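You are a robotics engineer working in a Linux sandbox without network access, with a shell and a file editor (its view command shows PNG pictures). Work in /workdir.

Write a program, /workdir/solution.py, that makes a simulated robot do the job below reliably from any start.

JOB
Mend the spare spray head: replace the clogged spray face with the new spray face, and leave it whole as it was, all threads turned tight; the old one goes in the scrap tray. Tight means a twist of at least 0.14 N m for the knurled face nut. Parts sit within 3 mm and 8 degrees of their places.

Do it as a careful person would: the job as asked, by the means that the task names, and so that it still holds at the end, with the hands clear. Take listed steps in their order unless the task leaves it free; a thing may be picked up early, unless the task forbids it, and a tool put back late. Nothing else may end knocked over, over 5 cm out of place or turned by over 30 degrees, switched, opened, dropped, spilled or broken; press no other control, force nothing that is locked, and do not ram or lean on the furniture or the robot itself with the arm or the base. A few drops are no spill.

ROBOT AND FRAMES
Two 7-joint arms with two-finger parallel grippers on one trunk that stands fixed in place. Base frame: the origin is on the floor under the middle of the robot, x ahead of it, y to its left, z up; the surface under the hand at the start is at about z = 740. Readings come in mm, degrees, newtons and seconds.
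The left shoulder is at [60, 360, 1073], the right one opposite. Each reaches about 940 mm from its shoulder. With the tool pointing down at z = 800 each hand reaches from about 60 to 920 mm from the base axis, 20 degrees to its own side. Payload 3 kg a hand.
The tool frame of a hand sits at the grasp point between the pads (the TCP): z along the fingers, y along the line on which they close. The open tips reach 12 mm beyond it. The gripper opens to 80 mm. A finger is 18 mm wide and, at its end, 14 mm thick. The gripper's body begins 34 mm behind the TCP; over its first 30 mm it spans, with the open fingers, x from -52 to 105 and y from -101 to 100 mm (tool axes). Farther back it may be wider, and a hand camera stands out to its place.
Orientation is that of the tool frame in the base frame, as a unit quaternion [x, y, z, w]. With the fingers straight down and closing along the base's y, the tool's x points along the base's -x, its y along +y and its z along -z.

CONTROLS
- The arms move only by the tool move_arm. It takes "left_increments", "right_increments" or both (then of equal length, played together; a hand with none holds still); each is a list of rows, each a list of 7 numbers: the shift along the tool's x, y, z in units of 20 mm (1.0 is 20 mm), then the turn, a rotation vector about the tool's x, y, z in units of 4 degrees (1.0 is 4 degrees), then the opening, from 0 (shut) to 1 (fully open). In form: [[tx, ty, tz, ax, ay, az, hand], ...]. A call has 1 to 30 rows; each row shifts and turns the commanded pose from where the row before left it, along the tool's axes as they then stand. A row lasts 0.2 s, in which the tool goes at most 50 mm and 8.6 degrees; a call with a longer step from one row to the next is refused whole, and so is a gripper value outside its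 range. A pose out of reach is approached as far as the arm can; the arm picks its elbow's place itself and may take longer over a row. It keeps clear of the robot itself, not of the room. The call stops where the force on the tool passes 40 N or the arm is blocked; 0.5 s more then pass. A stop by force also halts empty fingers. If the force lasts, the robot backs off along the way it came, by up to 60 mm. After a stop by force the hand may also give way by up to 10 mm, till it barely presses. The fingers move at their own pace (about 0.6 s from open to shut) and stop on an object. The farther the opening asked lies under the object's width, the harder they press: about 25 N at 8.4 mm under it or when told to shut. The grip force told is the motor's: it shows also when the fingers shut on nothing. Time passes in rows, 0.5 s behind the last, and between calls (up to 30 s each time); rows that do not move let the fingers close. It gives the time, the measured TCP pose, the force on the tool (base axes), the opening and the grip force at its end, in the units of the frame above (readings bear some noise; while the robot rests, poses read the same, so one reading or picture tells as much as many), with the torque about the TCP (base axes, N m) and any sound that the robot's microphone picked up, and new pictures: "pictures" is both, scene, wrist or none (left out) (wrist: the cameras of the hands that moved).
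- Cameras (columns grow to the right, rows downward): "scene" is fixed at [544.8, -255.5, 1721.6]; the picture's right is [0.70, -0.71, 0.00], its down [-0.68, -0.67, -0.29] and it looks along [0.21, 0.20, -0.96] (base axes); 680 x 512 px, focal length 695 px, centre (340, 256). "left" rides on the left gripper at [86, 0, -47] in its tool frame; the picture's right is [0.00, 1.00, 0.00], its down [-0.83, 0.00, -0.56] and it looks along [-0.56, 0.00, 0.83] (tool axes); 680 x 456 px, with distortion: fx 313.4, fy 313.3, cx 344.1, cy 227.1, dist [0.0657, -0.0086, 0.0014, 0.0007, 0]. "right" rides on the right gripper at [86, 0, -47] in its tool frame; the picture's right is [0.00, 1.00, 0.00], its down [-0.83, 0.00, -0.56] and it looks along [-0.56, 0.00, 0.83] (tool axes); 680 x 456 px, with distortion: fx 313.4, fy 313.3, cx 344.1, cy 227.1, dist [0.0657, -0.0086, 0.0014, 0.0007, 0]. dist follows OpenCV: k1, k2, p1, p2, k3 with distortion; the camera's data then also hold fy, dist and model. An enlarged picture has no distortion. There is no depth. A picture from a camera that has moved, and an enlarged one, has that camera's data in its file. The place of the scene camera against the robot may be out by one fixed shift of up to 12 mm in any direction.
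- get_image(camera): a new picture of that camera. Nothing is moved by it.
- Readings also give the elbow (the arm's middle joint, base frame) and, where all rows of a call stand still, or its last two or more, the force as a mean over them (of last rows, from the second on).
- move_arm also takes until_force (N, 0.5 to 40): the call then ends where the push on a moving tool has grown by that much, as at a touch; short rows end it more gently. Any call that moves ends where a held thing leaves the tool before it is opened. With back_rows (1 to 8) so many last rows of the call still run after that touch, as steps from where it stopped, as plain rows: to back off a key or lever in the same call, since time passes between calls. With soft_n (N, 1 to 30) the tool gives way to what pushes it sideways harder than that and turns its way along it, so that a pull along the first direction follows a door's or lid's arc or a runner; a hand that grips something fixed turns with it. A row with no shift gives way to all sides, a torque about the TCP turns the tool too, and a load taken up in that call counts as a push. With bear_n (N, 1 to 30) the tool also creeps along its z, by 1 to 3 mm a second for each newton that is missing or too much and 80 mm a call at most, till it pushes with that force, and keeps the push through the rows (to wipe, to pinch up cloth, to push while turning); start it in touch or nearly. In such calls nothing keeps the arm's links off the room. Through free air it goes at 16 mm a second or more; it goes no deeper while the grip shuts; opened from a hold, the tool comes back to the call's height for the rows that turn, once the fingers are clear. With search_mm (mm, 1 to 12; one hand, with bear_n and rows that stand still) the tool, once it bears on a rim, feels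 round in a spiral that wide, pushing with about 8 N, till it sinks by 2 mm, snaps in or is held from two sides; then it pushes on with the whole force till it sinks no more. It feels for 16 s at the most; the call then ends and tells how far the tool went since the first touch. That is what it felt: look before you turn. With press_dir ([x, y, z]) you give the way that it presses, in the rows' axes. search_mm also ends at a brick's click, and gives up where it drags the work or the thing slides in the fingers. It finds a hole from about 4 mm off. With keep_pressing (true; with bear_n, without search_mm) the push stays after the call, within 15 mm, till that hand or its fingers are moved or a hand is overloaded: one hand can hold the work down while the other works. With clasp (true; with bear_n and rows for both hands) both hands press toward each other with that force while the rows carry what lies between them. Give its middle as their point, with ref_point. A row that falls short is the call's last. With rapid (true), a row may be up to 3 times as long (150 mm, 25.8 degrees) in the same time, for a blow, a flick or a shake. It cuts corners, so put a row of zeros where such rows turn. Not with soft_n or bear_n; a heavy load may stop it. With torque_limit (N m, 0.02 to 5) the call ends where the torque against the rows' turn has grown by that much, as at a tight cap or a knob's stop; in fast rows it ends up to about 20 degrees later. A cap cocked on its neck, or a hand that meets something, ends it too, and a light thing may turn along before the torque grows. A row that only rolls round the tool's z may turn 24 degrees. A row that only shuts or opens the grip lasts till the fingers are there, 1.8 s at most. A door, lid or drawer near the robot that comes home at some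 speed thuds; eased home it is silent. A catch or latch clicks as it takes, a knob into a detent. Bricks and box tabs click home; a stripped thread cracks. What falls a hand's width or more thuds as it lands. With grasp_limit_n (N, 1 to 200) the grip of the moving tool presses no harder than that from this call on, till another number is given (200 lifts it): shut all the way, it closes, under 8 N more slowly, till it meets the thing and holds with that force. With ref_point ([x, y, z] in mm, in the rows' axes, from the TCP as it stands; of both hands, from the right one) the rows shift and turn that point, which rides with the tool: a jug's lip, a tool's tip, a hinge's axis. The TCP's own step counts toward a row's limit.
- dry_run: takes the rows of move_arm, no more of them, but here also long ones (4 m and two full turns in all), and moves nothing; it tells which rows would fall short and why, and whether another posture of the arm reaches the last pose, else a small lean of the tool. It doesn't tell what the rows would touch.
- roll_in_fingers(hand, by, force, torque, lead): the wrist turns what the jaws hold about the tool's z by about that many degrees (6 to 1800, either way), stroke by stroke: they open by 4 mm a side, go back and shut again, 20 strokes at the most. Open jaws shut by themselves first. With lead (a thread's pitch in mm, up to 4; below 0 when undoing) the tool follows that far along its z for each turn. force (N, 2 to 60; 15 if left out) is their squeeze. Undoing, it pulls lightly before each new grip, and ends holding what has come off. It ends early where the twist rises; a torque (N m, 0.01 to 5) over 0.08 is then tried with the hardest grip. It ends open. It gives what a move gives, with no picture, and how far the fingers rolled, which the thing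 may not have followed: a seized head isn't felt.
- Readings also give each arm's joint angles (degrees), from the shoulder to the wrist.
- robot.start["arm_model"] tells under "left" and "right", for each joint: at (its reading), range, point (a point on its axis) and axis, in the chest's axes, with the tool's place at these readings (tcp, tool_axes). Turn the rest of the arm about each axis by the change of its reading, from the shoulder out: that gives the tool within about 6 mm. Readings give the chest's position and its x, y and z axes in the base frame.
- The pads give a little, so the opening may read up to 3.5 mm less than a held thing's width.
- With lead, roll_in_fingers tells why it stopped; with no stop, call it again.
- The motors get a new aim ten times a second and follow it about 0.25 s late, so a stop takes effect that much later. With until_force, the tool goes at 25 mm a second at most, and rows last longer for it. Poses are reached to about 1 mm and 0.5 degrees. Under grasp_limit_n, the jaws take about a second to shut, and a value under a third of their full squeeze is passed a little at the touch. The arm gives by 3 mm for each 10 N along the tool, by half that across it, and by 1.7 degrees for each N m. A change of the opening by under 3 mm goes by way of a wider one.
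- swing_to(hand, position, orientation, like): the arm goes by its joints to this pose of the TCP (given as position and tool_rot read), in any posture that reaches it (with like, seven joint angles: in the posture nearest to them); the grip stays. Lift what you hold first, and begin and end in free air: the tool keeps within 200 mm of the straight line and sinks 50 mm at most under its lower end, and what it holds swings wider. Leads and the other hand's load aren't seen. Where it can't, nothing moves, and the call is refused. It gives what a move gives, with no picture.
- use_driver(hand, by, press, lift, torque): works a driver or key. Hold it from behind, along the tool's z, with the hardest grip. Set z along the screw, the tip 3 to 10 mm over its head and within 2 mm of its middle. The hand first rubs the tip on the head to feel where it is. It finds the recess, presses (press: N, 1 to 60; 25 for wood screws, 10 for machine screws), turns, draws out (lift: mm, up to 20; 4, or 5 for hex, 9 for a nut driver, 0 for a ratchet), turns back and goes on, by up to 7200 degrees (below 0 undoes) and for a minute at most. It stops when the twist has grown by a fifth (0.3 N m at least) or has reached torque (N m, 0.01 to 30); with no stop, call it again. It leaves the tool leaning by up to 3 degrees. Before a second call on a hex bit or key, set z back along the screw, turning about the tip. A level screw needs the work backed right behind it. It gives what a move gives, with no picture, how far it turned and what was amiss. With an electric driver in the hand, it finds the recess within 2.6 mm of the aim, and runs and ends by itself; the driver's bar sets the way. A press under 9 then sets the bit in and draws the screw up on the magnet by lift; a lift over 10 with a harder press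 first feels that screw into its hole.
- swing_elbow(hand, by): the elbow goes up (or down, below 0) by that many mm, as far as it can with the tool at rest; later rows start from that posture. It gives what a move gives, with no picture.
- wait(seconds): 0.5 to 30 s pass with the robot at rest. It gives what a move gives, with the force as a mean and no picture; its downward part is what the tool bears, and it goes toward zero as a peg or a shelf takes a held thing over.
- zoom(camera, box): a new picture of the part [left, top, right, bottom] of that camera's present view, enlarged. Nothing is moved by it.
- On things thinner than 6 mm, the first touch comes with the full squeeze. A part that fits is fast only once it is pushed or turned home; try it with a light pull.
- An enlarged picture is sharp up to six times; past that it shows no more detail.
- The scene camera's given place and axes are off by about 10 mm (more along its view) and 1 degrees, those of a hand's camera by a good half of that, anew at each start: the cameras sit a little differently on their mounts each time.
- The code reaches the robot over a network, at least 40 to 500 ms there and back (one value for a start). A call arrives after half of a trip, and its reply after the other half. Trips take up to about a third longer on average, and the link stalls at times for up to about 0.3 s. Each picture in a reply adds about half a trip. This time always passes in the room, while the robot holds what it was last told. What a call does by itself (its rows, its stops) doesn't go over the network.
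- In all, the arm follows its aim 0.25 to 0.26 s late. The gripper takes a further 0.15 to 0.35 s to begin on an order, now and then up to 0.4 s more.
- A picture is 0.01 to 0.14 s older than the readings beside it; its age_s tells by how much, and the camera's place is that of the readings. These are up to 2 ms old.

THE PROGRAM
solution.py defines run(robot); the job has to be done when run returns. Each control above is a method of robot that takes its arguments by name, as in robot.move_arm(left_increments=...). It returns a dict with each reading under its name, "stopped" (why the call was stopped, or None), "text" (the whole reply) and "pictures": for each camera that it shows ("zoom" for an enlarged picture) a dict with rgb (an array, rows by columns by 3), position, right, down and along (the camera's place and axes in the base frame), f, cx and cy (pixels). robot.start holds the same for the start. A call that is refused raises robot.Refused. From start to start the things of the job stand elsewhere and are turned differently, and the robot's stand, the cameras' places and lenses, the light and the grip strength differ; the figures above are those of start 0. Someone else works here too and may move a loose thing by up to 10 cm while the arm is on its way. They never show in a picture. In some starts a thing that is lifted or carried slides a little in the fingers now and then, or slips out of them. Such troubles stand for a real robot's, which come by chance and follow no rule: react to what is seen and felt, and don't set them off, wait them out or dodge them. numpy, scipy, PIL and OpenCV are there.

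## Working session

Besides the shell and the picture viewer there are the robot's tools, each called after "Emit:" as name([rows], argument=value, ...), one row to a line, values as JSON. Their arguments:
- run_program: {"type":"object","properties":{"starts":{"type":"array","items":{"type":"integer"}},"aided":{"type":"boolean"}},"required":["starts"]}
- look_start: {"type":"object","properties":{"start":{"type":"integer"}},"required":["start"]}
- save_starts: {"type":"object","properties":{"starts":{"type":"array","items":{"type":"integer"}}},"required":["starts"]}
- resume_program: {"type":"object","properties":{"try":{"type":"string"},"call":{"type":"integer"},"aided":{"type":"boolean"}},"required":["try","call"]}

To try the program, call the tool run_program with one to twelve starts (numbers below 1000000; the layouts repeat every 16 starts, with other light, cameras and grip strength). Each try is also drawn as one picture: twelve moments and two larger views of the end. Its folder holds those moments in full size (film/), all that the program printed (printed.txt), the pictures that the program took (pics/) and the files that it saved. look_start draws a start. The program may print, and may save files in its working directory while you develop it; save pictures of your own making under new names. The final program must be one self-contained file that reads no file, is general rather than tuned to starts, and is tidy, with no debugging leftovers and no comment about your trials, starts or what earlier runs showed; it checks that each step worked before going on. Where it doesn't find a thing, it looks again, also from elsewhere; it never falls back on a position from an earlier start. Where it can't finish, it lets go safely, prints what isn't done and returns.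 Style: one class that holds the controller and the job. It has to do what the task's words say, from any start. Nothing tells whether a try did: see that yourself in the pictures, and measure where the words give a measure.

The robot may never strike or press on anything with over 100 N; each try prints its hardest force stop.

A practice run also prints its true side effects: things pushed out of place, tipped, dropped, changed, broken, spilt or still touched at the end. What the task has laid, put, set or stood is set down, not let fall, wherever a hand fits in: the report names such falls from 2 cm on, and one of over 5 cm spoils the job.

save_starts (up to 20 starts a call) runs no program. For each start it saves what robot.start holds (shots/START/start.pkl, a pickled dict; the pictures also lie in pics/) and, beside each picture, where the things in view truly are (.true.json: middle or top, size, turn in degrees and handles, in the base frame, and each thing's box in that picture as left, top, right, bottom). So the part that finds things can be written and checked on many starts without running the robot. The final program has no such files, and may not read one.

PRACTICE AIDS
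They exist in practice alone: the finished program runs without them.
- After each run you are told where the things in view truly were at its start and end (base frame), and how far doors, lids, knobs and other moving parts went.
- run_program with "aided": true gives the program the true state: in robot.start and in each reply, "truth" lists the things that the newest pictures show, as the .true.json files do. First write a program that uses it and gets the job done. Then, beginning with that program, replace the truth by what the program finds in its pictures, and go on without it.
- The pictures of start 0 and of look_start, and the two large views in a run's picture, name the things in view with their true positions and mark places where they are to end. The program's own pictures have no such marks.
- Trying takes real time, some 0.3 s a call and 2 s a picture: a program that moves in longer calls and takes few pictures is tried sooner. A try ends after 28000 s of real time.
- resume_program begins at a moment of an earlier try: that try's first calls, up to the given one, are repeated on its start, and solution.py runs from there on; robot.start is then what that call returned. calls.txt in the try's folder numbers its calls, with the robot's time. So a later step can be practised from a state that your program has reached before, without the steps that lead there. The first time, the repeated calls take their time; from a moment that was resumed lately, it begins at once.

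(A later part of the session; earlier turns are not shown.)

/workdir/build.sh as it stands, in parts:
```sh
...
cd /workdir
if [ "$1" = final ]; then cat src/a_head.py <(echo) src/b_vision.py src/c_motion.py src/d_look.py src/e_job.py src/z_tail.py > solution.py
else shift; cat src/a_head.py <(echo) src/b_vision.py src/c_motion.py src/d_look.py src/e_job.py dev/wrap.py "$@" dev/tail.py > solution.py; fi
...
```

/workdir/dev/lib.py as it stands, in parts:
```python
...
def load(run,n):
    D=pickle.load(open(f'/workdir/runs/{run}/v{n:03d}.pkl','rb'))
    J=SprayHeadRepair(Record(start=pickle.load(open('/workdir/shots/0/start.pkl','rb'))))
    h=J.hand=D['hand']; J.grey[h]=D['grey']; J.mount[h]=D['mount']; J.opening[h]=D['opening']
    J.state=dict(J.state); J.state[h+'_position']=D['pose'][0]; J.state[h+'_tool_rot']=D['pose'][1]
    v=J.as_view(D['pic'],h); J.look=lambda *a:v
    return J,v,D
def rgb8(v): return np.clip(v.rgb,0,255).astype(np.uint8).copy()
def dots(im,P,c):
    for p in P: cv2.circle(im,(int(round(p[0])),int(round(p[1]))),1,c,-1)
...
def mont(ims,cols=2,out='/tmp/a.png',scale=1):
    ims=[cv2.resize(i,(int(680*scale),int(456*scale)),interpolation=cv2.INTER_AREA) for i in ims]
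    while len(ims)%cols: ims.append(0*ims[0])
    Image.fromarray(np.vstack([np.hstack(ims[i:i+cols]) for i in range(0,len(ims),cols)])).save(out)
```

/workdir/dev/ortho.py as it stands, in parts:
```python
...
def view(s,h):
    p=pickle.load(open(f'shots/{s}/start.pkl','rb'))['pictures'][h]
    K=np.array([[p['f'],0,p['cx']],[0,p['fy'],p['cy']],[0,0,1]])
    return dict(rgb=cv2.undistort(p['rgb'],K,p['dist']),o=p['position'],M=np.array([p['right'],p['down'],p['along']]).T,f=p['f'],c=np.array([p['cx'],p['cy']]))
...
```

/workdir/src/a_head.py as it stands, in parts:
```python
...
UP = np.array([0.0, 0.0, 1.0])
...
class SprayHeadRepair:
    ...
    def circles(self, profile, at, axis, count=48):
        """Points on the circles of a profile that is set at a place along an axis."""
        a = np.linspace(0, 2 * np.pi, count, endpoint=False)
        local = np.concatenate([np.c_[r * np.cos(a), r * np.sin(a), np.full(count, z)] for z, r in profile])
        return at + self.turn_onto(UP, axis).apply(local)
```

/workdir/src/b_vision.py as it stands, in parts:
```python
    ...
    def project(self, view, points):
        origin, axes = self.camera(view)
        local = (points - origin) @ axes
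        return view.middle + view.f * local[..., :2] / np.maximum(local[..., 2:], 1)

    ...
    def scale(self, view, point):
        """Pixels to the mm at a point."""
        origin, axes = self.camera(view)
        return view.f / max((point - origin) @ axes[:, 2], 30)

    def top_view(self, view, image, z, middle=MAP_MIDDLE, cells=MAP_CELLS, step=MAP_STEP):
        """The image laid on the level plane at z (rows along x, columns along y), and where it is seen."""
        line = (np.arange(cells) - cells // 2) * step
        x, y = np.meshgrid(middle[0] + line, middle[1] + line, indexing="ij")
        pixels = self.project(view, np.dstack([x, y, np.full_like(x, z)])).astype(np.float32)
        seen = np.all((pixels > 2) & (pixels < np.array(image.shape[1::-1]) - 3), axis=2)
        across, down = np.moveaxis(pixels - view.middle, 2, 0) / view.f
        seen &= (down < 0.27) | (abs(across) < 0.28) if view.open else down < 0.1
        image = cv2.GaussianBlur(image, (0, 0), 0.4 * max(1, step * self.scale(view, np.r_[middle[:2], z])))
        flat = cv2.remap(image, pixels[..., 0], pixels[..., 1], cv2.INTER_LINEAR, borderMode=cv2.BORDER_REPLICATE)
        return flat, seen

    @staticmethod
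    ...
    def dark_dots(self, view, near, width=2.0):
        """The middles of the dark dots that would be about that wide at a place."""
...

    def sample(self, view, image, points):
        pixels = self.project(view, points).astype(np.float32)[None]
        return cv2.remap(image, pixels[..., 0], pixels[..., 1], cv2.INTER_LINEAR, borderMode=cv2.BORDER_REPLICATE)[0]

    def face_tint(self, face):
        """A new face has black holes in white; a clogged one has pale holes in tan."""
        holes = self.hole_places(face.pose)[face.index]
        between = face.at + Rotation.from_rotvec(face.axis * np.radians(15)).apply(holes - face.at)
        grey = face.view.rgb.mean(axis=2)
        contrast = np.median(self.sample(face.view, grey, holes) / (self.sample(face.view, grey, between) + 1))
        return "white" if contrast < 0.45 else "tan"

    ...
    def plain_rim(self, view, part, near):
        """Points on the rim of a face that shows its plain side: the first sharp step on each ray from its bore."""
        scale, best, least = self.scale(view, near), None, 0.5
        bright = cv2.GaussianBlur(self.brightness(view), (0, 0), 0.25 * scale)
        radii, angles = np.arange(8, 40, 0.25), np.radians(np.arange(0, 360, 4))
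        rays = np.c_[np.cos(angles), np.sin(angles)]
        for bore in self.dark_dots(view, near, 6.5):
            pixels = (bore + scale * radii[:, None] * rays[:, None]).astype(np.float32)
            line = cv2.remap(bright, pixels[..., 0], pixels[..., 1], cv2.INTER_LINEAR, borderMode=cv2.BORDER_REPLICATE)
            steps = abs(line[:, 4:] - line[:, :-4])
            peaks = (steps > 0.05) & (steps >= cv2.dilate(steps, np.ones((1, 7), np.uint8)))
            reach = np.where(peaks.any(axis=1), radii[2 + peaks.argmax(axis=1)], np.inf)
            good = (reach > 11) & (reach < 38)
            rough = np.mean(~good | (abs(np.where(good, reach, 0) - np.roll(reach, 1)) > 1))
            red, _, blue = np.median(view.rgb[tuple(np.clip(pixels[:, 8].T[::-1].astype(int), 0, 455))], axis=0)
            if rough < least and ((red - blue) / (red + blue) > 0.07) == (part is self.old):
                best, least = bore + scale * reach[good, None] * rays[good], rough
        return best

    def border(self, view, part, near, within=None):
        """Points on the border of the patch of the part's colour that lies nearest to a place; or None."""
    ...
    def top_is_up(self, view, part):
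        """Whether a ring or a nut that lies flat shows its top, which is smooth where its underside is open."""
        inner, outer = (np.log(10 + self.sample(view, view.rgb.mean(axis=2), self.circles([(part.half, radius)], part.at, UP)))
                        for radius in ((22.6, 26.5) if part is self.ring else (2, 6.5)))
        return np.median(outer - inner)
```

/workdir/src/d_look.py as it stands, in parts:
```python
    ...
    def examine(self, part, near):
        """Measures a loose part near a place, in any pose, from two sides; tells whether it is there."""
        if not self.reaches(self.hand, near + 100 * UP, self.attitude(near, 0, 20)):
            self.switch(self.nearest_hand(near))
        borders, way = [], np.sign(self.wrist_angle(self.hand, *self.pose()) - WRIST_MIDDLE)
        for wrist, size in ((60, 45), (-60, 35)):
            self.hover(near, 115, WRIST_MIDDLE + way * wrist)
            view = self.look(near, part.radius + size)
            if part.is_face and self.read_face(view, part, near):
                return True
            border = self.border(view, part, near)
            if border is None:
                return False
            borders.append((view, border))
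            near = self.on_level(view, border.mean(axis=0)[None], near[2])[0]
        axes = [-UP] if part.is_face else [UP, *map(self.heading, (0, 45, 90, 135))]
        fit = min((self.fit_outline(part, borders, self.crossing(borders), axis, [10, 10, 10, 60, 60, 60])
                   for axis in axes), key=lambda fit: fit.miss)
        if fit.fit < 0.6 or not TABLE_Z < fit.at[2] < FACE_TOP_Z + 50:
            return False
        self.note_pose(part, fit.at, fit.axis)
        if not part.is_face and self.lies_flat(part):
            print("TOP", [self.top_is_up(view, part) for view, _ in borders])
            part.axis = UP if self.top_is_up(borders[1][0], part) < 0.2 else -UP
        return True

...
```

```bash
cd /workdir && cat src/e_job.py src/z_tail.py
```

```text
    # ------------------------------------------------------------------ taking and setting down

    def best_of(self, choices, boxes, least=1.0):
        """The choice of hand, pose and opening that is in reach and has most room for its cost; or None."""
        best, most = None, -np.inf
        for choice in sorted(choices, key=lambda choice: choice.cost):
            pose = choice.hand, choice.position, choice.turn
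            if 20 - choice.cost <= most:
                break
            if (self.reaches(*pose) and self.reaches(choice.hand, choice.position + 60 * UP, choice.turn)
                    and self.body_points(*pose)[:, 2].min() > TABLE_Z + 5):
                choice.room = min(20, self.clearance(self.hand_points(*pose, choice.opening), boxes))
                worth = (choice.room + 3 * min(0, choice.room - 4) - choice.cost
                         - abs(self.wrist_angle(*pose) - WRIST_MIDDLE) / 40)
                if choice.room > least and worth > most:
                    best, most = choice, worth
        return best

    @staticmethod
    def jaw_for(part, play=20):
        return min(80, 2 * part.radius + play)

    @staticmethod
    def lies_flat(part):
        return abs(part.axis[2]) > 0.99

    def leaning(self, yaw, lean):
        """The tool's orientation by its yaw and its lean about the jaws' line, which lifts the camera."""
        return self.spin(yaw) * DOWN * Rotation.from_euler("y", lean, degrees=True)

    @staticmethod
    def lean_for(axis):
        """The lean that stands an axis, given in the tool frame, on end."""
        return (90 - np.degrees(np.arctan2(axis[0], axis[2]))) % 180 - 90

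    def plan_grasp(self, part, wanted):
        """How to take a loose part: best along its axis and with the wanted hand, and not as was blocked before."""
        floor, flat = part.at[2] - self.depth(part, part.axis), self.lies_flat(part)
        boxes, choices = self.obstacles(skip=part), []
        yaws = range(0, 360, 10) if flat else np.degrees(np.arctan2(part.axis[1], part.axis[0])) + np.array([0, 180])
        for yaw, lean in product(yaws, range(-35, 36 if flat else 56, 5)):
            turn = self.leaning(yaw, lean)
            tips = FINGER_TIP * np.cos(np.radians(lean)) + 9 * abs(np.sin(np.radians(lean)))
            position = part.at + (part.grip * UP if flat else -4 * turn.apply(UP))
            position[2] = max(position[2], floor + tips + 1.2)
            askew = self.lean_for(turn.inv().apply(part.axis))
            blocked = sum(norm(position - place) < 15 and abs(turn.apply([0, 1, 0]) @ across) > 0.96
                          for place, across in self.blocked)
            for hand, play in product(HANDS, (20, 10)):
                cost = (14 * (hand != wanted or abs(askew) > 4) + abs(askew - 9 * (not flat)) / 2
                        + 7 * (play == 10) + 30 * blocked)
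                choices.append(Record(cost=cost, hand=hand, position=position, turn=turn,
                                      opening=self.jaw_for(part, play)))
        return self.best_of(choices, boxes[boxes[:, 6] > floor + 3], least=-8)

    def close_on(self, part):
        self.set_grip(0)
        if abs(self.reading("opening") + 0.8 - 2 * part.radius) > 3:
            self.set_grip(self.jaw_for(part))
            self.back_off(40)
            raise LookupError(f"the fingers missed the {part.name}")
        position, turn = self.pose()
        self.loads[self.hand] = Record(part=part, offset=turn.inv().apply(part.at - position) * [1, 0, 1],
                                       axis=turn.inv().apply(part.axis))

    def reach_round(self, part, position, turn, opening=None):
        """Lowers the open fingers round a part."""
        self.opening[self.hand] = opening or self.jaw_for(part)
        above = np.r_[position[:2], part.at[2] + self.depth(part, part.axis) + FINGER_TIP + 8]
        if self.follow([(above, turn)], 12) or self.follow([(position + UP, turn)], 5, until_force=5):
            self.blocked.append((position, turn.apply([0, 1, 0])))
            self.rise(40)
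            raise LookupError(f"the fingers met something at the {part.name}")
        self.settle(position, turn)

    def pick_up(self, part, wanted):
        """Takes a loose part up, with the wanted hand if that can be done."""
        for _ in range(4):
            if not part.sure:
                self.locate(part)
            grasp, before = self.plan_grasp(part, wanted), part.at
            if grasp is None:
                raise RuntimeError(f"no hand can get at the {part.name}")
            self.switch(grasp.hand)
            self.opening[self.hand] = 80
            self.travel(grasp.position + 60 * UP, grasp.turn)
            part.sure = self.read_part(part)
            if part.sure and norm(part.at - before) < 4:
                self.reach_round(part, grasp.position + (part.at - before) * [1, 1, 0], grasp.turn, grasp.opening)
                self.close_on(part)
                part.sure = self.lies_flat(part)
                self.rise(30)
                return
        raise LookupError(f"the {part.name} does not stay in its place")

    def put_poses(self, place, cost=0.0):
        """The ways to set the load down at a place, as nearly level as the gripper's body allows."""
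        part, level, choices = self.load.part, self.lean_for(self.load.axis), []
        present = self.lean_and_yaw(self.pose()[1])[1]
        leans = {np.clip(level, -least, most) for least, most in ((35, 50), (24, 42), (15, 30))}
        for yaw, lean in product(range(-180, 180, 20), leans):
            turn = self.leaning(present + yaw, lean)
            middle = np.r_[place[:2], self.floor_at(place) + self.depth(part, turn.apply(self.load.axis))]
            choices.append(Record(cost=cost + abs(yaw) / 30 + abs(lean - level), hand=self.hand, turn=turn,
                                  position=middle - turn.apply(self.load.offset), opening=self.jaw_for(part, 14)))
        return choices

    def set_down(self, put):
        """Lowers the load by feel at a planned pose and lets go; tells whether it found its floor there."""
        part = self.load.part
        self.travel(put.position + 42 * UP, put.turn)
        if not self.follow([(put.position + 12 * UP, put.turn)], 5, until_force=4):
            self.follow([(put.position - 8 * UP, put.turn)], 2, until_force=3)
        if self.pose()[0][2] > put.position[2] + 14:
            self.rise(40)
            return False
        self.set_grip(put.opening)
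        part.sure = part.sure and abs(part.axis[2]) > 0.95
        part.at, part.axis = np.r_[part.at[:2], self.floor_at(part.at) + part.half], UP * np.sign(part.axis[2])
        self.rise(50)
        return True

    def park(self, hands=()):
        """Sets the load down on plain table nearby, where this hand and the given ones reach it upright."""
        part = self.load.part
        for _ in range(3):
            boxes = self.obstacles()
            plain = cv2.distanceTransform((~self.rough).astype(np.uint8), cv2.DIST_L2, 3) * MAP_STEP
            spots = np.c_[MAP[::10, ::10].reshape(-1, 2), np.full((MAP_CELLS // 10) ** 2, TABLE_Z)]
            room = np.minimum(plain[::10, ::10].ravel(), self.gaps(spots, boxes).min(axis=1))
            stretch = np.max([norm(self.from_shoulder(hand, spots)[:, :2], axis=1) for hand in (self.hand, *hands)], axis=0)
            cost = (norm(spots - part.at, axis=1) / 25 + np.maximum(0, 90 - room) / 4
                    + np.maximum(0, stretch - 680) / 12 + np.maximum(0, 500 - spots[:, 0]) / 8)
            cost[(room < part.radius + 20) | (stretch > 770)] = np.inf
            choices = [choice for i in np.argsort(cost)[:25] if cost[i] < np.inf
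                       for choice in self.put_poses(spots[i], cost[i])]
            put = self.best_of(choices, boxes)
            if put is None:
                break
            if self.set_down(put):
                return
            self.rough |= norm(MAP - put.position[:2], axis=2) < 70
        raise RuntimeError(f"there is no room to set the {part.name} down")

    def point_across(self, middle, roll):
        """Turns the hand level, so that it points at a place between the two arms from 90 mm away."""
        side = SIDE[self.hand]
        self.travel(middle + [0, 200 * side, 0], DOWN)
        level = Rotation.from_euler("x", -90 * side, degrees=True) * DOWN
        if self.follow([(middle + [0, 120 * side, 0], level), (middle + [0, 90 * side, 0], level * self.spin(-roll * side))], 20):
            raise LookupError("something is in the hand's way")

    def turn_over(self):
        """Passes the load to the other hand, which takes it from the opposite end."""
        part, giver = self.load.part, self.hand
        self.point_across(np.array([self.head[0] - 180, -90 * SIDE[giver], TABLE_Z + 175]), 0)
        self.hand = OTHER[giver]
        self.opening[self.hand] = self.jaw_for(part)
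        self.point_across(part.at, 90)
        turn = self.pose()[1]
        grasp = part.at - turn.apply([0, 0, part.grip])
        if self.follow([(grasp - turn.apply([0, 0, 35]), turn)], 15) or self.follow([(grasp, turn)], 4, until_force=5):
            raise LookupError(f"the fingers met something at the {part.name}")
        self.settle(grasp, turn, 1.5)
        self.close_on(part)
        self.hand = giver
        self.set_grip(self.jaw_for(part))
        self.switch(OTHER[giver])

    def fetch(self, part):
        """Gets a loose part upright into the main hand. One that is out of its reach or on its side goes
        by way of the table, and one that is upside down by way of the other hand."""
        for _ in range(6):
            if not part.sure:
                self.locate(part)
            self.pick_up(part, OTHER[self.main] if part.axis[2] == -1 else self.main)
            if part.sure and self.angle_between(self.load.axis, UP) < 5:
                self.turn_over()
            if part.sure and self.angle_between(self.load.axis, -UP) < 5 and self.hand == self.main:
                return
            self.park(HANDS if part.sure and self.load.axis[2] > 0 else [self.main])
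        raise LookupError(f"the {part.name} does not get upright into the right hand")

    # ------------------------------------------------------------------ work on the head

    def over_head(self, wrist=0.0):
        """Brings the open main hand over the head, and measures the head."""
        self.switch(self.main)
        self.hover(self.head, 65, wrist)
        self.measure_head()

    def grip_on_head(self, part, wrist=0.0):
        self.over_head(wrist)
        self.reach_round(part, part.at + part.grip * UP, self.attitude(self.head, wrist))
        self.close_on(part)

    def comes_off(self):
        """Tries the held part with a light pull, and goes back if it is fast."""
        before = self.pose()[0][2]
        self.rise(3.5, 2, hold=3)
        if self.pose()[0][2] > before + 1.5 and self.reading("mean force")[2] > -3.5:
            return True
        self.rise(-3.5, 2)
        return False

    def grip_nut_anew(self, wrist, height):
        """Lets go of the nut, winds the wrist to that angle and grips it again at a height over its seat."""
        nut = self.nut
        self.set_grip(36)
        self.roll(SIDE[self.hand] * (self.wrist_angle(self.hand, *self.pose()) - wrist), lead=0)
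        nut.at = self.head + (nut.seat + height) * UP
        self.settle(nut.at + nut.grip * UP, self.attitude(self.head, wrist), 1.0)
        self.close_on(nut)

    def wound_for(self, way):
        """The wrist angle from which a stroke that tightens (1) or undoes (-1) begins."""
        return WRIST_MIDDLE + way * SIDE[self.main] * STROKE / 2

    def unscrew(self):
        self.grip_on_head(self.nut, self.wound_for(-1))
        for stroke in range(1, 17):
            self.roll(-STROKE)
            height = stroke * PITCH * STROKE / 360
            if height > THREAD - 1.5 and self.comes_off():
                return
            self.grip_nut_anew(self.wound_for(-1), min(height, THREAD))
        raise RuntimeError("the nut does not come off")

    def take_off(self, part):
        """Takes a part off the head and lifts it clear of the stud."""
        if part is self.nut:
            self.unscrew()
        else:
            self.grip_on_head(part)
            self.rise(10, 2)
        part.on_head = False
        self.rise(self.head[2] + STUD_TOP + 10 + part.half - part.at[2], 8)

    def lower_onto_head(self, part, wrist, entry, rest):
        """Brings the load over the head and lowers it by feel. Its underside meets the head at the
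        height entry if it is off the middle, and it comes to rest with its middle at the height rest."""
        self.travel(self.head + (88 if part is self.ring else 60) * UP, self.attitude(self.head, wrist))
        self.measure_head()
        self.measure_load()
        turn = self.turn_onto(part.axis, UP) * self.pose()[1]
        home = self.head + rest * UP - turn.apply(self.load.offset)
        rim = home + (entry + part.half - rest) * UP
        self.follow([(rim + 15 * UP, turn), (rim + 3 * UP, turn)], 10)
        self.settle(rim + 3 * UP, turn, 0.6)
        self.rise(home[2] - rim[2] - 6, 3, until_force=4)
        if self.pose()[0][2] > home[2] + 3:
            self.press(8, 3, search_mm=4)
        if self.pose()[0][2] > home[2] + 3:
            self.rise(rim[2] + 15 - self.pose()[0][2], 5)
            raise LookupError(f"the {part.name} does not go onto the head")

    def let_go_on_head(self, part):
        part.on_head = True
        self.set_grip(self.jaw_for(part))
        self.rise(self.head[2] + 40 - self.pose()[0][2])

    def run_nut_down(self):
        """Turns the nut in quick strokes until it is snug; ends with a fresh grip."""
        for stroke in range(1, 17):
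            stopped = self.roll(STROKE, torque_limit=SNUG)
            self.grip_nut_anew(self.wound_for(1), max(0.0, THREAD - stroke * PITCH * STROKE / 360))
            if stopped and self.roll(45, step=3, torque_limit=TIGHT):
                return
            if stopped:
                self.grip_nut_anew(self.wound_for(1), max(0.0, THREAD - stroke * PITCH * STROKE / 360))
        raise LookupError("the nut does not take its thread")

    def tighten(self):
        """Turns the snug nut finger-tight, then proves with a fresh grip that it bears the twist."""
        for _ in range(4):
            self.grip_nut_anew(WRIST_MIDDLE, 0)
            self.roll(30, step=3, torque_limit=TWIST_MOST)
            self.grip_nut_anew(WRIST_MIDDLE, 0)
            if self.roll(12, step=2, torque_limit=TIGHT):
                return
        raise RuntimeError("the nut does not get tight")

    def nut_height(self):
        """How far the nut stands over its seat, felt with the shut fingertips."""
        top = self.head + (self.nut.seat + self.nut.half + FINGER_TIP) * UP
        self.follow([(top + 12 * UP, self.pose()[1])])
        self.set_grip(0)
        self.rise(-16, 2, until_force=3)
        height = self.pose()[0][2] - top[2]
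        self.rise(20)
        return height

    # ------------------------------------------------------------------ the job

    def prepare(self, _):
        views = self.find_head()
        self.main = self.nearest_hand(self.head)
        for hand in sorted(HANDS, key=lambda hand: hand == self.main):
            self.switch(hand)
            self.calibrate()
        self.map_table(views)
        self.new.at = next(iter(self.likely_places(self.new, views)), None)
        self.new.sure = self.new.at is not None

    def draw_head_near(self):
        """Slides the valve a little nearer by its head, if the upright hand cannot reach that."""
        for _ in range(3):
            way = self.from_shoulder(self.main, self.head) * [1, 1, 0]
            beyond = norm(way) - EASY_REACH
            if beyond < 5:
                return
            if beyond > 42:
                break
            self.over_head()
            turn = self.attitude(self.head, 0, 5 + beyond / 3)
            self.reach_round(self.ring, self.ring.at + 3 * UP, turn)
            self.set_grip(0)
            self.follow([(self.pose()[0] - (beyond + 3) * way / norm(way), turn)], 3)
            self.set_grip(80)
            self.set_head(np.r_[self.pose()[0][:2], self.head[2]])
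            self.rise(50)
            self.over_head()
        raise RuntimeError("the spray head is out of reach")

    def strip(self, part):
        if part.on_head:
            self.draw_head_near()
            self.take_off(part)
            self.park()

    def scrap(self, old):
        """Sets the old face down in the tray, by way of the table if only the other hand reaches that."""
        if self.tray is None:
            self.look_for_tray()
        hand = self.nearest_hand(self.tray.at)
        if old.on_head:
            self.take_off(old)
        else:
            self.pick_up(old, hand)
        put = self.plan_put_in_tray()
        if put is None:
            self.park([hand])
            self.pick_up(old, hand)
            put = self.plan_put_in_tray()
        if put is None or not self.set_down(put):
            self.tray = None
            raise LookupError("the way into the tray is not free")
        self.hover(old.at, 150)
        self.tray = self.find_tray([self.look()])
        if not (self.read_part(old) and self.within(self.tray, TRAY, old.at, old.radius)):
            raise LookupError(f"the {old.name} is not seen in the tray")

    def plan_put_in_tray(self):
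        inward = -self.heading(self.bearing(self.hand, self.tray.at))
        choices = [choice for shift in (0, 8, 16) for choice in self.put_poses(self.tray.at + shift * inward, shift / 4)]
        return self.best_of(choices, self.obstacles())

    def look_for_tray(self):
        for attempt in range(len(VANTAGES)):
            self.map_table(self.survey(attempt))
            if self.tray:
                return
        raise RuntimeError("the scrap tray is not found")

    def fit_face(self, new):
        if not new.on_head:
            self.fetch(new)
            self.lower_onto_head(new, 0, STUD_TOP, new.seat)
            self.press(10)
            self.let_go_on_head(new)
        self.over_head()

    def fit_ring(self, ring):
        self.fetch(ring)
        self.heard = ""
        self.lower_onto_head(ring, 0, 0, ring.seat)
        for force in (10, 16, 22):
            self.press(force)
            if "snap" in self.heard:
                return self.let_go_on_head(ring)
        self.rise(45, 5)
        raise LookupError(f"the {ring.name} does not snap home")

    def fit_nut(self, nut):
        if nut.on_head:
            self.take_off(nut)
        else:
            self.fetch(nut)
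        self.lower_onto_head(nut, self.wound_for(1), STUD_TOP, nut.seat + THREAD)
        self.press(3)
        nut.on_head = True
        self.rise(-1)
        self.run_nut_down()
        self.tighten()
        self.let_go_on_head(nut)
        if self.nut_height() > 1.5:
            raise LookupError("the nut is tight above its seat")

    def recover(self, part):
        """Frees the hands after a trouble, and finds the head and the part again."""
        holder = next((hand for hand in HANDS if self.loads[hand]), self.hand)
        self.hand = OTHER[holder]
        self.switch(holder)
        if self.load and self.load.part.on_head:
            self.let_go_on_head(self.load.part)
        elif self.load:
            self.park()
        if part and self.head_lost:
            self.map_table(self.find_head())
        if part and not part.on_head:
            self.locate(part)

    def attempt(self, step, part):
        for tried in range(TRIES):
            try:
                if tried:
                    self.recover(part)
                return step(part)
            except LookupError as trouble:
                print(f"Trying again: {trouble}.")
        raise RuntimeError("it went wrong too often")

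    def mend(self):
        steps = [("find the spray head", self.prepare, None),
                 ("take the nut off", self.strip, self.nut),
                 ("take the bumper ring off", self.strip, self.ring),
                 ("put the clogged face in the scrap tray", self.scrap, self.old),
                 ("fit the new face", self.fit_face, self.new),
                 ("fit the bumper ring", self.fit_ring, self.ring),
                 ("turn the nut tight", self.fit_nut, self.nut)]
        try:
            while steps:
                self.attempt(*steps[0][1:])
                steps.pop(0)
        except (RuntimeError, self.robot.Refused) as trouble:
            print(f"Stopped: {trouble}. Not done: {'; '.join(step[0] for step in steps)}.")
        self.withdraw()

    def withdraw(self):
        """Sets down whatever is held, and takes the hand clear of the work."""
        for leave in (lambda: self.recover(None), self.rest):
            try:
                leave()
            except (LookupError, RuntimeError, self.robot.Refused) as trouble:
                print(f"While leaving: {trouble}.")


def run(robot):
    SprayHeadRepair(robot).mend()
```

```bash
cd /workdir && cat dev/wrap.py dev/tail.py dev/exp_flip.py dev/brief.sh dev/lib.py; ls dev; dev/brief.sh 013_start12 | tail -80
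```

```text
import time as _time, pickle as _pickle, traceback as _tb
np.set_printoptions(precision=1, suppress=True, linewidth=200)
def _r(x):
    if isinstance(x, Record): return getattr(x,'name',None) or '{'+' '.join(f'{k}={_r(v)}' for k,v in vars(x).items() if k in('at','axis','fit','miss','hand','position','room','yaw','score','tint'))+'}'
    if isinstance(x, np.ndarray): return (str(x.round(2).tolist()) if abs(x).max()<=1.001 else str(x.round(1).tolist())) if x.size<8 else 'arr'
    if isinstance(x, Rotation): return 'R'+str((x*DOWN.inv()).as_euler('xyz',degrees=True).round().tolist())
    if isinstance(x, (list,tuple)): return '['+','.join(_r(y) for y in x[:4])+']'
    if isinstance(x, (float,np.floating)): return f'{x:.2f}'
    return str(x)[:40]
class Dev(SprayHeadRepair):
    level=0; truth={}; nview=0; seen={}
    def __init__(self,robot):
        me=self
        class P:
            def __getattr__(_,n):
                f=getattr(robot,n)
                if n not in('zoom','get_image','swing_to'): return f
                def g(**k):
                    r=f(**k); me.take_truth(r)
                    if n=='swing_to': me.note('SWING',r['time'],r[k['hand']+'_joint angles'],r['stopped'])
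                    return r
                return g
        super().__init__(P())
    def note(self,*a): print(' '*self.level+' '.join(str(x) for x in a))
    def tr(self,*names):
        return ' '.join(f"{k[:9]}{[int(x) for x in t['centre']]}y{t['yaw']:.0f}t{t.get('tilt')}" for k,t in self.truth.items() if 'centre' in t and any(n in k for n in names))
    def take_truth(self,r):
        for t in r.get('truth',[]) or []:
            self.truth[t['name']]=t
            if 'centre' in t:
                o=Dev.seen.get(t['name']); Dev.seen[t['name']]=t
                if any(l and l.part.name==t['name'] for l in self.loads.values()): Dev.seen.pop(t['name'])
                elif o and norm(np.array(o['centre'])-t['centre'])>4: self.note('MOVED',t['name'],o['centre'],t['centre'],t['yaw']-o['yaw'],'tilt',t.get('tilt'))
        for l in self.loads.values():
            if l: Dev.seen.pop(l.part.name,None)
    def play(self,rows,**o):
        try: return super().play(rows,**o)
        finally:
            L=self.state; h=self.hand; p,R=self.pose(); self.truth={}; self.take_truth(L)
            e=self.lean_and_yaw(R); e=[*e[0][:2],e[1]]
            ex=' | '.join(l[:150] for l in L['text'].split('\n') if not l.startswith(('time','left','right','chest','stops so far')))
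            if 'heard' in L['text'] and 'heard' not in L: ex+=str(list(L))
            F=L.get(h+'_mean force',L[h+'_contact_force']); j=L[h+'_joint angles']
            names=[self.load.part.name[:7]] if self.load else []
            self.note(f". t{L['time']:.0f} n{len(rows)} {h[0]} {p[0]:.1f},{p[1]:.1f},{p[2]:.1f} e{e[0]:.1f},{e[1]:.1f},{e[2]:.0f} F{F[0]:.1f},{F[1]:.1f},{F[2]:.1f} Tz{L[h+'_torque'][2]} o{L[h+'_opening']} g{L[h+'_grasp_force']} j{j[2]:.0f},{j[3]:.0f},{j[4]:.0f},{j[5]:.0f},{j[6]:.0f} el{L[h+'_elbow'][2]:.0f} {ex} {self.tr(*names)}")
    def as_view(self,picture,hand):
        v=super().as_view(picture,hand); Dev.nview+=1
        _pickle.dump(dict(pic=picture,hand=hand,mount=self.mount[hand].copy(),grey=self.grey[hand],opening=self.opening[hand],pose=(self.pose()[0],self.pose()[1].as_quat()),truth=dict(self.truth)),open(f'v{Dev.nview:03d}.pkl','wb'))
        self.note('view',Dev.nview); return v
def _wrap(name):
    f=getattr(Dev,name)
    def g(self,*a,**k):
        self.note('>',name,*[_r(x) for x in a if not (isinstance(x,Record) and hasattr(x,'rgb'))]); Dev.level+=1; t=_time.process_time()
        try: r=f(self,*a,**k)
        finally: Dev.level-=1
        extra=''
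        if name in('read_part','examine'): extra=_r(a[0].at)+_r(a[0].axis)+' true '+self.tr(a[0].name[:7])
        if name in('measure_load','close_on'): extra='offset '+_r(self.load.offset)+_r(self.load.axis)+' at '+_r(self.load.part.at)+' true '+self.tr(self.load.part.name[:7])
        if name in('measure_head','calibrate'): extra=_r(self.head)+str(self.mount[self.hand].round(2).tolist())+' true '+self.tr('face','valve','ring','nut')
        if name=='map_table': extra=f'leaf{_r(self.leaflet)} tray{_r(self.tray)} pan{_r(self.pan)}'
        if r is not None or extra: self.note('<',name,_r(r),extra,f'cpu{_time.process_time()-t:.1f}')
        return r
    setattr(Dev,name,g)
def _wrap_all():
    for n in 'prepare find_head calibrate map_table measure_head read_part locate measure_load plan_grasp close_on pick_up set_down park fetch unscrew take_off lower_onto_head press fit_face fit_ring fit_nut tighten scrap comes_off fit_outline likely_places survey hover let_go_on_head draw_head_near nut_height recover run_nut_down turn_over point_across point_down examine find_tray'.split():
        if hasattr(Dev,n): _wrap(n)

_wrap_all()
def run(robot):
    try: Dev(robot).mend()
    except Exception: print(_tb.format_exc())

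_ex=Dev.examine
def _examine(self,part,near):
    r=_ex(self,part,near); t=self.truth.get(part.name)
    if r and t and self.lies_flat(part) and not part.is_face: part.axis=UP*(1 if t['tilt']<90 else -1)
    return r
Dev.examine=_examine
def _mend(self):
    self.prepare(None)
    def flip(part):
        self.turn_over(); self.park(); part.sure=False; self.locate(part)
    def lay(part):
        # practice only: lay the part on its side
        self.switch(self.nearest_hand(part.at)); g=self.leaning(self.bearing(self.hand,part.at)-SIDE[self.hand]*45,-22); at=part.at.copy()
        self.opening[self.hand]=80; self.travel(at+70*UP,g); self.reach_round(part,np.r_[at[:2],757],g); self.close_on(part); self.rise(40)
        g=g*Rotation.from_euler('y',22+(55 if part.radius>20 else 44),degrees=True)
        self.follow([(np.r_[at[:2],800],g)],10); self.follow([(np.r_[at[:2],755],g)],3,until_force=3); self.set_grip(80); self.rise(60)
        part.sure=False
    def guard(f):
        try: f()
        except (LookupError,RuntimeError) as e: self.note('FAIL',e,_tb.format_exc()[-600:]); self.recover(None)
    for part in (self.nut,self.ring):
        self.take_off(part)
        guard(lambda:(flip(part),lay(part),self.fetch(part),self.park(),self.locate(part)))
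    self.take_off(self.old); guard(lambda:(flip(self.old),self.scrap(self.old)))
    guard(lambda:(self.pick_up(self.new,self.main),flip(self.new),self.survey(0),self.fit_face(self.new)))
Dev.mend=_mend
#!/bin/bash
# brief log: no plain moves
grep -v "^ *\. t[0-9]* n[0-9]* [lr] [^ ]* [^ ]* [^ ]* [^ ]* [^ ]* [^ ]* [^ ]* el[0-9]*  " runs/$1/printed.txt | grep -v "> hover\|> close_on\|> fit_outline\|> plan_grasp\|comes_off\|> measure_head\|stopped in row.*as much as was asked\|> likely" | sed 's/cpu[0-9.]*$//' | cut -c1-${2:-170}
import pickle,json,glob,sys,time,numpy as np
from PIL import Image
exec(''.join(open(f'/workdir/src/{n}.py').read() for n in 'a_head b_vision c_motion d_look e_job'.split()))
np.set_printoptions(precision=2,suppress=True,linewidth=200)
def load(run,n):
    D=pickle.load(open(f'/workdir/runs/{run}/v{n:03d}.pkl','rb'))
    J=SprayHeadRepair(Record(start=pickle.load(open('/workdir/shots/0/start.pkl','rb'))))
    h=J.hand=D['hand']; J.grey[h]=D['grey']; J.mount[h]=D['mount']; J.opening[h]=D['opening']
    J.state=dict(J.state); J.state[h+'_position']=D['pose'][0]; J.state[h+'_tool_rot']=D['pose'][1]
    v=J.as_view(D['pic'],h); J.look=lambda *a:v
    return J,v,D
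def rgb8(v): return np.clip(v.rgb,0,255).astype(np.uint8).copy()
def dots(im,P,c):
    for p in P: cv2.circle(im,(int(round(p[0])),int(round(p[1]))),1,c,-1)
def poly(im,P,c): cv2.polylines(im,[np.round(P*8).astype(np.int32)],True,c,1,cv2.LINE_AA,3)
def mont(ims,cols=2,out='/tmp/a.png',scale=1):
    ims=[cv2.resize(i,(int(680*scale),int(456*scale)),interpolation=cv2.INTER_AREA) for i in ims]
    while len(ims)%cols: ims.append(0*ims[0])
    Image.fromarray(np.vstack([np.hstack(ims[i:i+cols]) for i in range(0,len(ims),cols)])).save(out)
base.py
brief.sh
cal1.npy
exp_flip.py
exp_tighten.py
exp_twist.py
geo.py
ik.py
lib.py
mock.py
mont.py
ortho.py
ov.py
reg.py
tail.py
tv.py
tv2.py
tv3.py
tv4.py
wrap.py
  < close_on None offset [0.1, -0.0, 1.7][0.0, -0.0, -1.0] at [625.5, -0.8, 914.5] true bumper ri[626, -1, 914]y180t90 
> park
 > set_down {hand=right position=[580.1, 79.9, 755.8] room=20}
 < set_down True  
> locate bumper ring
 > examine bumper ring [580.7, 80.2, 754.0]
  view 33
  view 34
  < fit_outline {at=[582.3, 79.8, 752.8] axis=[-0.01, 0.01, 1.0] fit=0.94 miss=0.18}  
  < fit_outline {at=[582.8, 79.5, 756.7] axis=[1.0, -0.07, 0.01] fit=0.20 miss=0.83}  
  < fit_outline {at=[581.9, 79.1, 754.3] axis=[0.09, 0.79, -0.6] fit=0.45 miss=0.62}  
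  < fit_outline {at=[582.0, 79.1, 754.3] axis=[0.08, 0.79, -0.6] fit=0.45 miss=0.62}  
  < fit_outline {at=[579.0, 80.6, 757.0] axis=[-0.93, 0.24, 0.28] fit=0.24 miss=0.81}  
TOP [np.float32(-0.0025572777), np.float32(-0.0014774799)]
 < examine True [582.3, 79.8, 754.0][0.0, 0.0, 1.0] true bumper ri[581, 79, 754]y-125t0 
> take_off clogged spray face
  view 35
 < measure_head None [806.3, -51.5, 830.0][0.99, 4.68, 1.22, 0.2, 0.46, 0.76] true spare spr[797, -91, 791]y-101t0 new spray[671, 155, 746]y144t0 bumper ri[581, 79, 754]y
 < close_on None offset [-1.6, -0.0, 8.1][0.0, 0.0, -1.0] at [806.3, -51.5, 824.0] true clogged s[805, -51, 825]y-101t0 
> turn_over
 > point_across [626.3, 90.0, 915.0] 0
 > point_across [627.4, 8.1, 917.0] 90
 < close_on None offset [0.5, -0.0, 7.6][-0.0, 0.0, 1.0] at [627.4, 8.1, 917.0] true clogged s[627, 7, 917]y180t90 
> park
 > set_down {hand=left position=[520.3, -39.6, 753.7] room=20}
 < set_down True  
> locate clogged spray face
 > examine clogged spray face [519.9, -39.1, 746.0]
  view 36
 < examine False [519.9, -39.1, 746.0][-0.0, -0.0, -1.0] true  
 view 37
 < likely_places [[518.0, -38.0, 746.0],[618.0, -20.0, 746.0]]  
 > examine clogged spray face [518.0, -38.0, 746.0]
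  view 38
 < examine False [519.9, -39.1, 746.0][-0.0, -0.0, -1.0] true  
 > examine clogged spray face [618.0, -20.0, 746.0]
  view 39
FAIL index 455 is out of bounds for axis 0 with size 455  1435, in _examine
    r=_ex(self,part,near); t=self.truth.get(part.name)
  File "solution.py", line 865, in examine
    border = self.border(view, part, near)
  File "solution.py", line 416, in border
    return self.plain_rim(view, part, near)
           ~~~~~~~~~~~~~~^^^^^^^^^^^^^^^^^^
  File "solution.py", line 408, in plain_rim
    red, _, blue = np.median(view.rgb[tuple(np.clip(pixels[:, 8].T[::-1].astype(int), 0, 455))], axis=0)
                             ~~~~~~~~^^^^^^^^^^^^^^^^^^^^^^^^^^^^^^^^^^^^^^^^^^^^^^^^^^^^^^^^^^
IndexError: index 455 is out of bounds for axis 0 with size 455

> recover None
> pick_up new spray face right
 < plan_grasp {hand=left position=[672.0, 154.0, 753.6] room=19.60}  
 > read_part new spray face
  view 40
 < read_part True [671.3, 155.6, 746.0][0.0, 0.0, 1.0] true  
 < close_on None offset [0.1, -0.0, 7.2][0.0, 0.0, -1.0] at [671.3, 155.6, 746.0] true  
> turn_over
 > point_across [626.3, -90.0, 915.0] 0
 > point_across [627.7, -11.1, 916.3] 90
 < close_on None offset [0.1, -0.0, 8.6][-0.0, -0.0, 1.0] at [627.7, -11.1, 916.3] true  
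 SWING 652.7 [-23.4, -12.8, 2.2, 144.3, 0.3, 48.6, -21.6] None
> park
 > set_down {hand=right position=[600.0, -140.1, 754.7] room=20}
 < set_down True  
> locate new spray face
 > examine new spray face [600.0, -139.6, 746.0]
  view 41
FAIL index 455 is out of bounds for axis 0 with size 455  1435, in _examine
    r=_ex(self,part,near); t=self.truth.get(part.name)
  File "solution.py", line 865, in examine
    border = self.border(view, part, near)
  File "solution.py", line 416, in border
    return self.plain_rim(view, part, near)
           ~~~~~~~~~~~~~~^^^^^^^^^^^^^^^^^^
  File "solution.py", line 408, in plain_rim
    red, _, blue = np.median(view.rgb[tuple(np.clip(pixels[:, 8].T[::-1].astype(int), 0, 455))], axis=0)
                             ~~~~~~~~^^^^^^^^^^^^^^^^^^^^^^^^^^^^^^^^^^^^^^^^^^^^^^^^^^^^^^^^^^
IndexError: index 455 is out of bounds for axis 0 with size 455

> recover None
```

```bash
cd /workdir && python3 - <<'E'
import re
p='src/b_vision.py'; s=open(p).read()
s=s.replace("""            red, _, blue = np.median(view.rgb[tuple(np.clip(pixels[:, 8].T[::-1].astype(int), 0, 455))], axis=0)
""","""            red, _, blue = np.median(self.sample(view.rgb, pixels[:, 8]), axis=0)
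""")
s=s.replace("""    def sample(self, view, image, points):
        pixels = self.project(view, points).astype(np.float32)[None]
        return cv2.remap(image, pixels[..., 0], pixels[..., 1], cv2.INTER_LINEAR, borderMode=cv2.BORDER_REPLICATE)[0]
""","""    def grey_at(self, view, points):
        return self.sample(view.rgb.mean(axis=2), self.project(view, points)[None])[0]
""")
s=s.replace("self.sample(view.rgb, pixels[:, 8]), axis=0)","self.sample(view.rgb, pixels)[:, 8], axis=0)")
s=s.replace("""            pixels = (bore + scale * radii[:, None] * rays[:, None]).astype(np.float32)
            line = cv2.remap(bright, pixels[..., 0], pixels[..., 1], cv2.INTER_LINEAR, borderMode=cv2.BORDER_REPLICATE)
""","""            pixels = bore + scale * radii[:, None] * rays[:, None]
            line = self.sample(bright, pixels)
""")
s=s.replace("""        grey = face.view.rgb.mean(axis=2)
        contrast = np.median(self.sample(face.view, grey, holes) / (self.sample(face.view, grey, between) + 1))
""","""        contrast = np.median(self.grey_at(face.view, holes) / (self.grey_at(face.view, between) + 1))
""")
s=s.replace("""        inner, outer = (np.log(10 + self.sample(view, view.rgb.mean(axis=2), self.circles([(part.half, radius)], part.at, UP)))
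                        for radius in ((22.6, 26.5) if part is self.ring else (2, 6.5)))
        return np.median(outer - inner)
""","""        inner, outer = (np.log(10 + self.grey_at(view, self.circles([(part.half, radius)], part.at, UP)))
                        for radius in ((22.6, 26.5) if part is self.ring else (2, 6.5)))
        return np.median(outer - inner) < 0.2
""")
open(p,'w').write(s)
p='src/b_vision.py'; s=open(p).read()
s=s.replace("""    def top_view(self""","""    @staticmethod
    def sample(image, pixels):
        return cv2.remap(image, pixels.astype(np.float32), None, cv2.INTER_LINEAR, borderMode=cv2.BORDER_REPLICATE)

    def top_view(self""")
s=s.replace("""np.full_like(x, z)])).astype(np.float32)
""","""np.full_like(x, z)]))
""")
s=s.replace("""        flat = cv2.remap(image, pixels[..., 0], pixels[..., 1], cv2.INTER_LINEAR, borderMode=cv2.BORDER_REPLICATE)
        return flat, seen
""","""        return self.sample(image, pixels), seen
""")
open(p,'w').write(s)
p='src/d_look.py'; s=open(p).read()
s=s.replace("""            print("TOP", [self.top_is_up(view, part) for view, _ in borders])
            part.axis = UP if self.top_is_up(borders[1][0], part) < 0.2 else -UP
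""","""            part.axis = UP if self.top_is_up(view, part) else -UP
""")
open(p,'w').write(s)
E
grep -n "def top_view" src/*.py
cat > /tmp/t.py <<'E'
exec(open('/workdir/dev/lib.py').read())
ims=[]
for n,pn,near in ((36,'old',[519.9,-39.1,746]),(38,'old',[518,-38,746]),(39,'old',[618,-20,746]),(41,'new',[600,-139.6,746])):
    J,v,D=load('013_start12',n); part=getattr(J,pn); near=np.array(near,float)
    im=rgb8(v); b=J.border(v,part,near); print(n,None if b is None else len(b), J.dark_dots(v,near,6.5), J.scale(v,near), [ (k,t.get('centre'),t.get('tilt')) for k,t in D['truth'].items()])
    if b is not None: dots(im,b,(255,0,0))
    ims.append(im)
mont(ims)
E
python3 /tmp/t.py
```

```text
src/b_vision.py:43:    def top_view(self, view, image, z, middle=MAP_MIDDLE, cells=MAP_CELLS, step=MAP_STEP):
36 None [[281.31 207.01]
 [302.65 234.16]
 [401.63 241.34]
 [337.46 269.89]
 [316.66 285.47]] 3.3284828566485176 []
38 None [[282.87 214.23]
 [273.67 237.39]
 [303.82 240.78]
 [402.49 248.15]
 [390.74 269.32]
 [317.86 291.73]] 3.332982199174865 []
39 None [[670.64  67.74]
 [403.45 235.31]
 [676.79 429.12]
 [223.04 451.23]] 3.3385390819748246 []
41 90 [[674.03  60.5 ]
 [335.71 232.37]
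 [668.56 320.5 ]
 [663.57 342.43]
 [  7.42 450.44]
 [339.7  450.93]] 3.344905748271886 []
```

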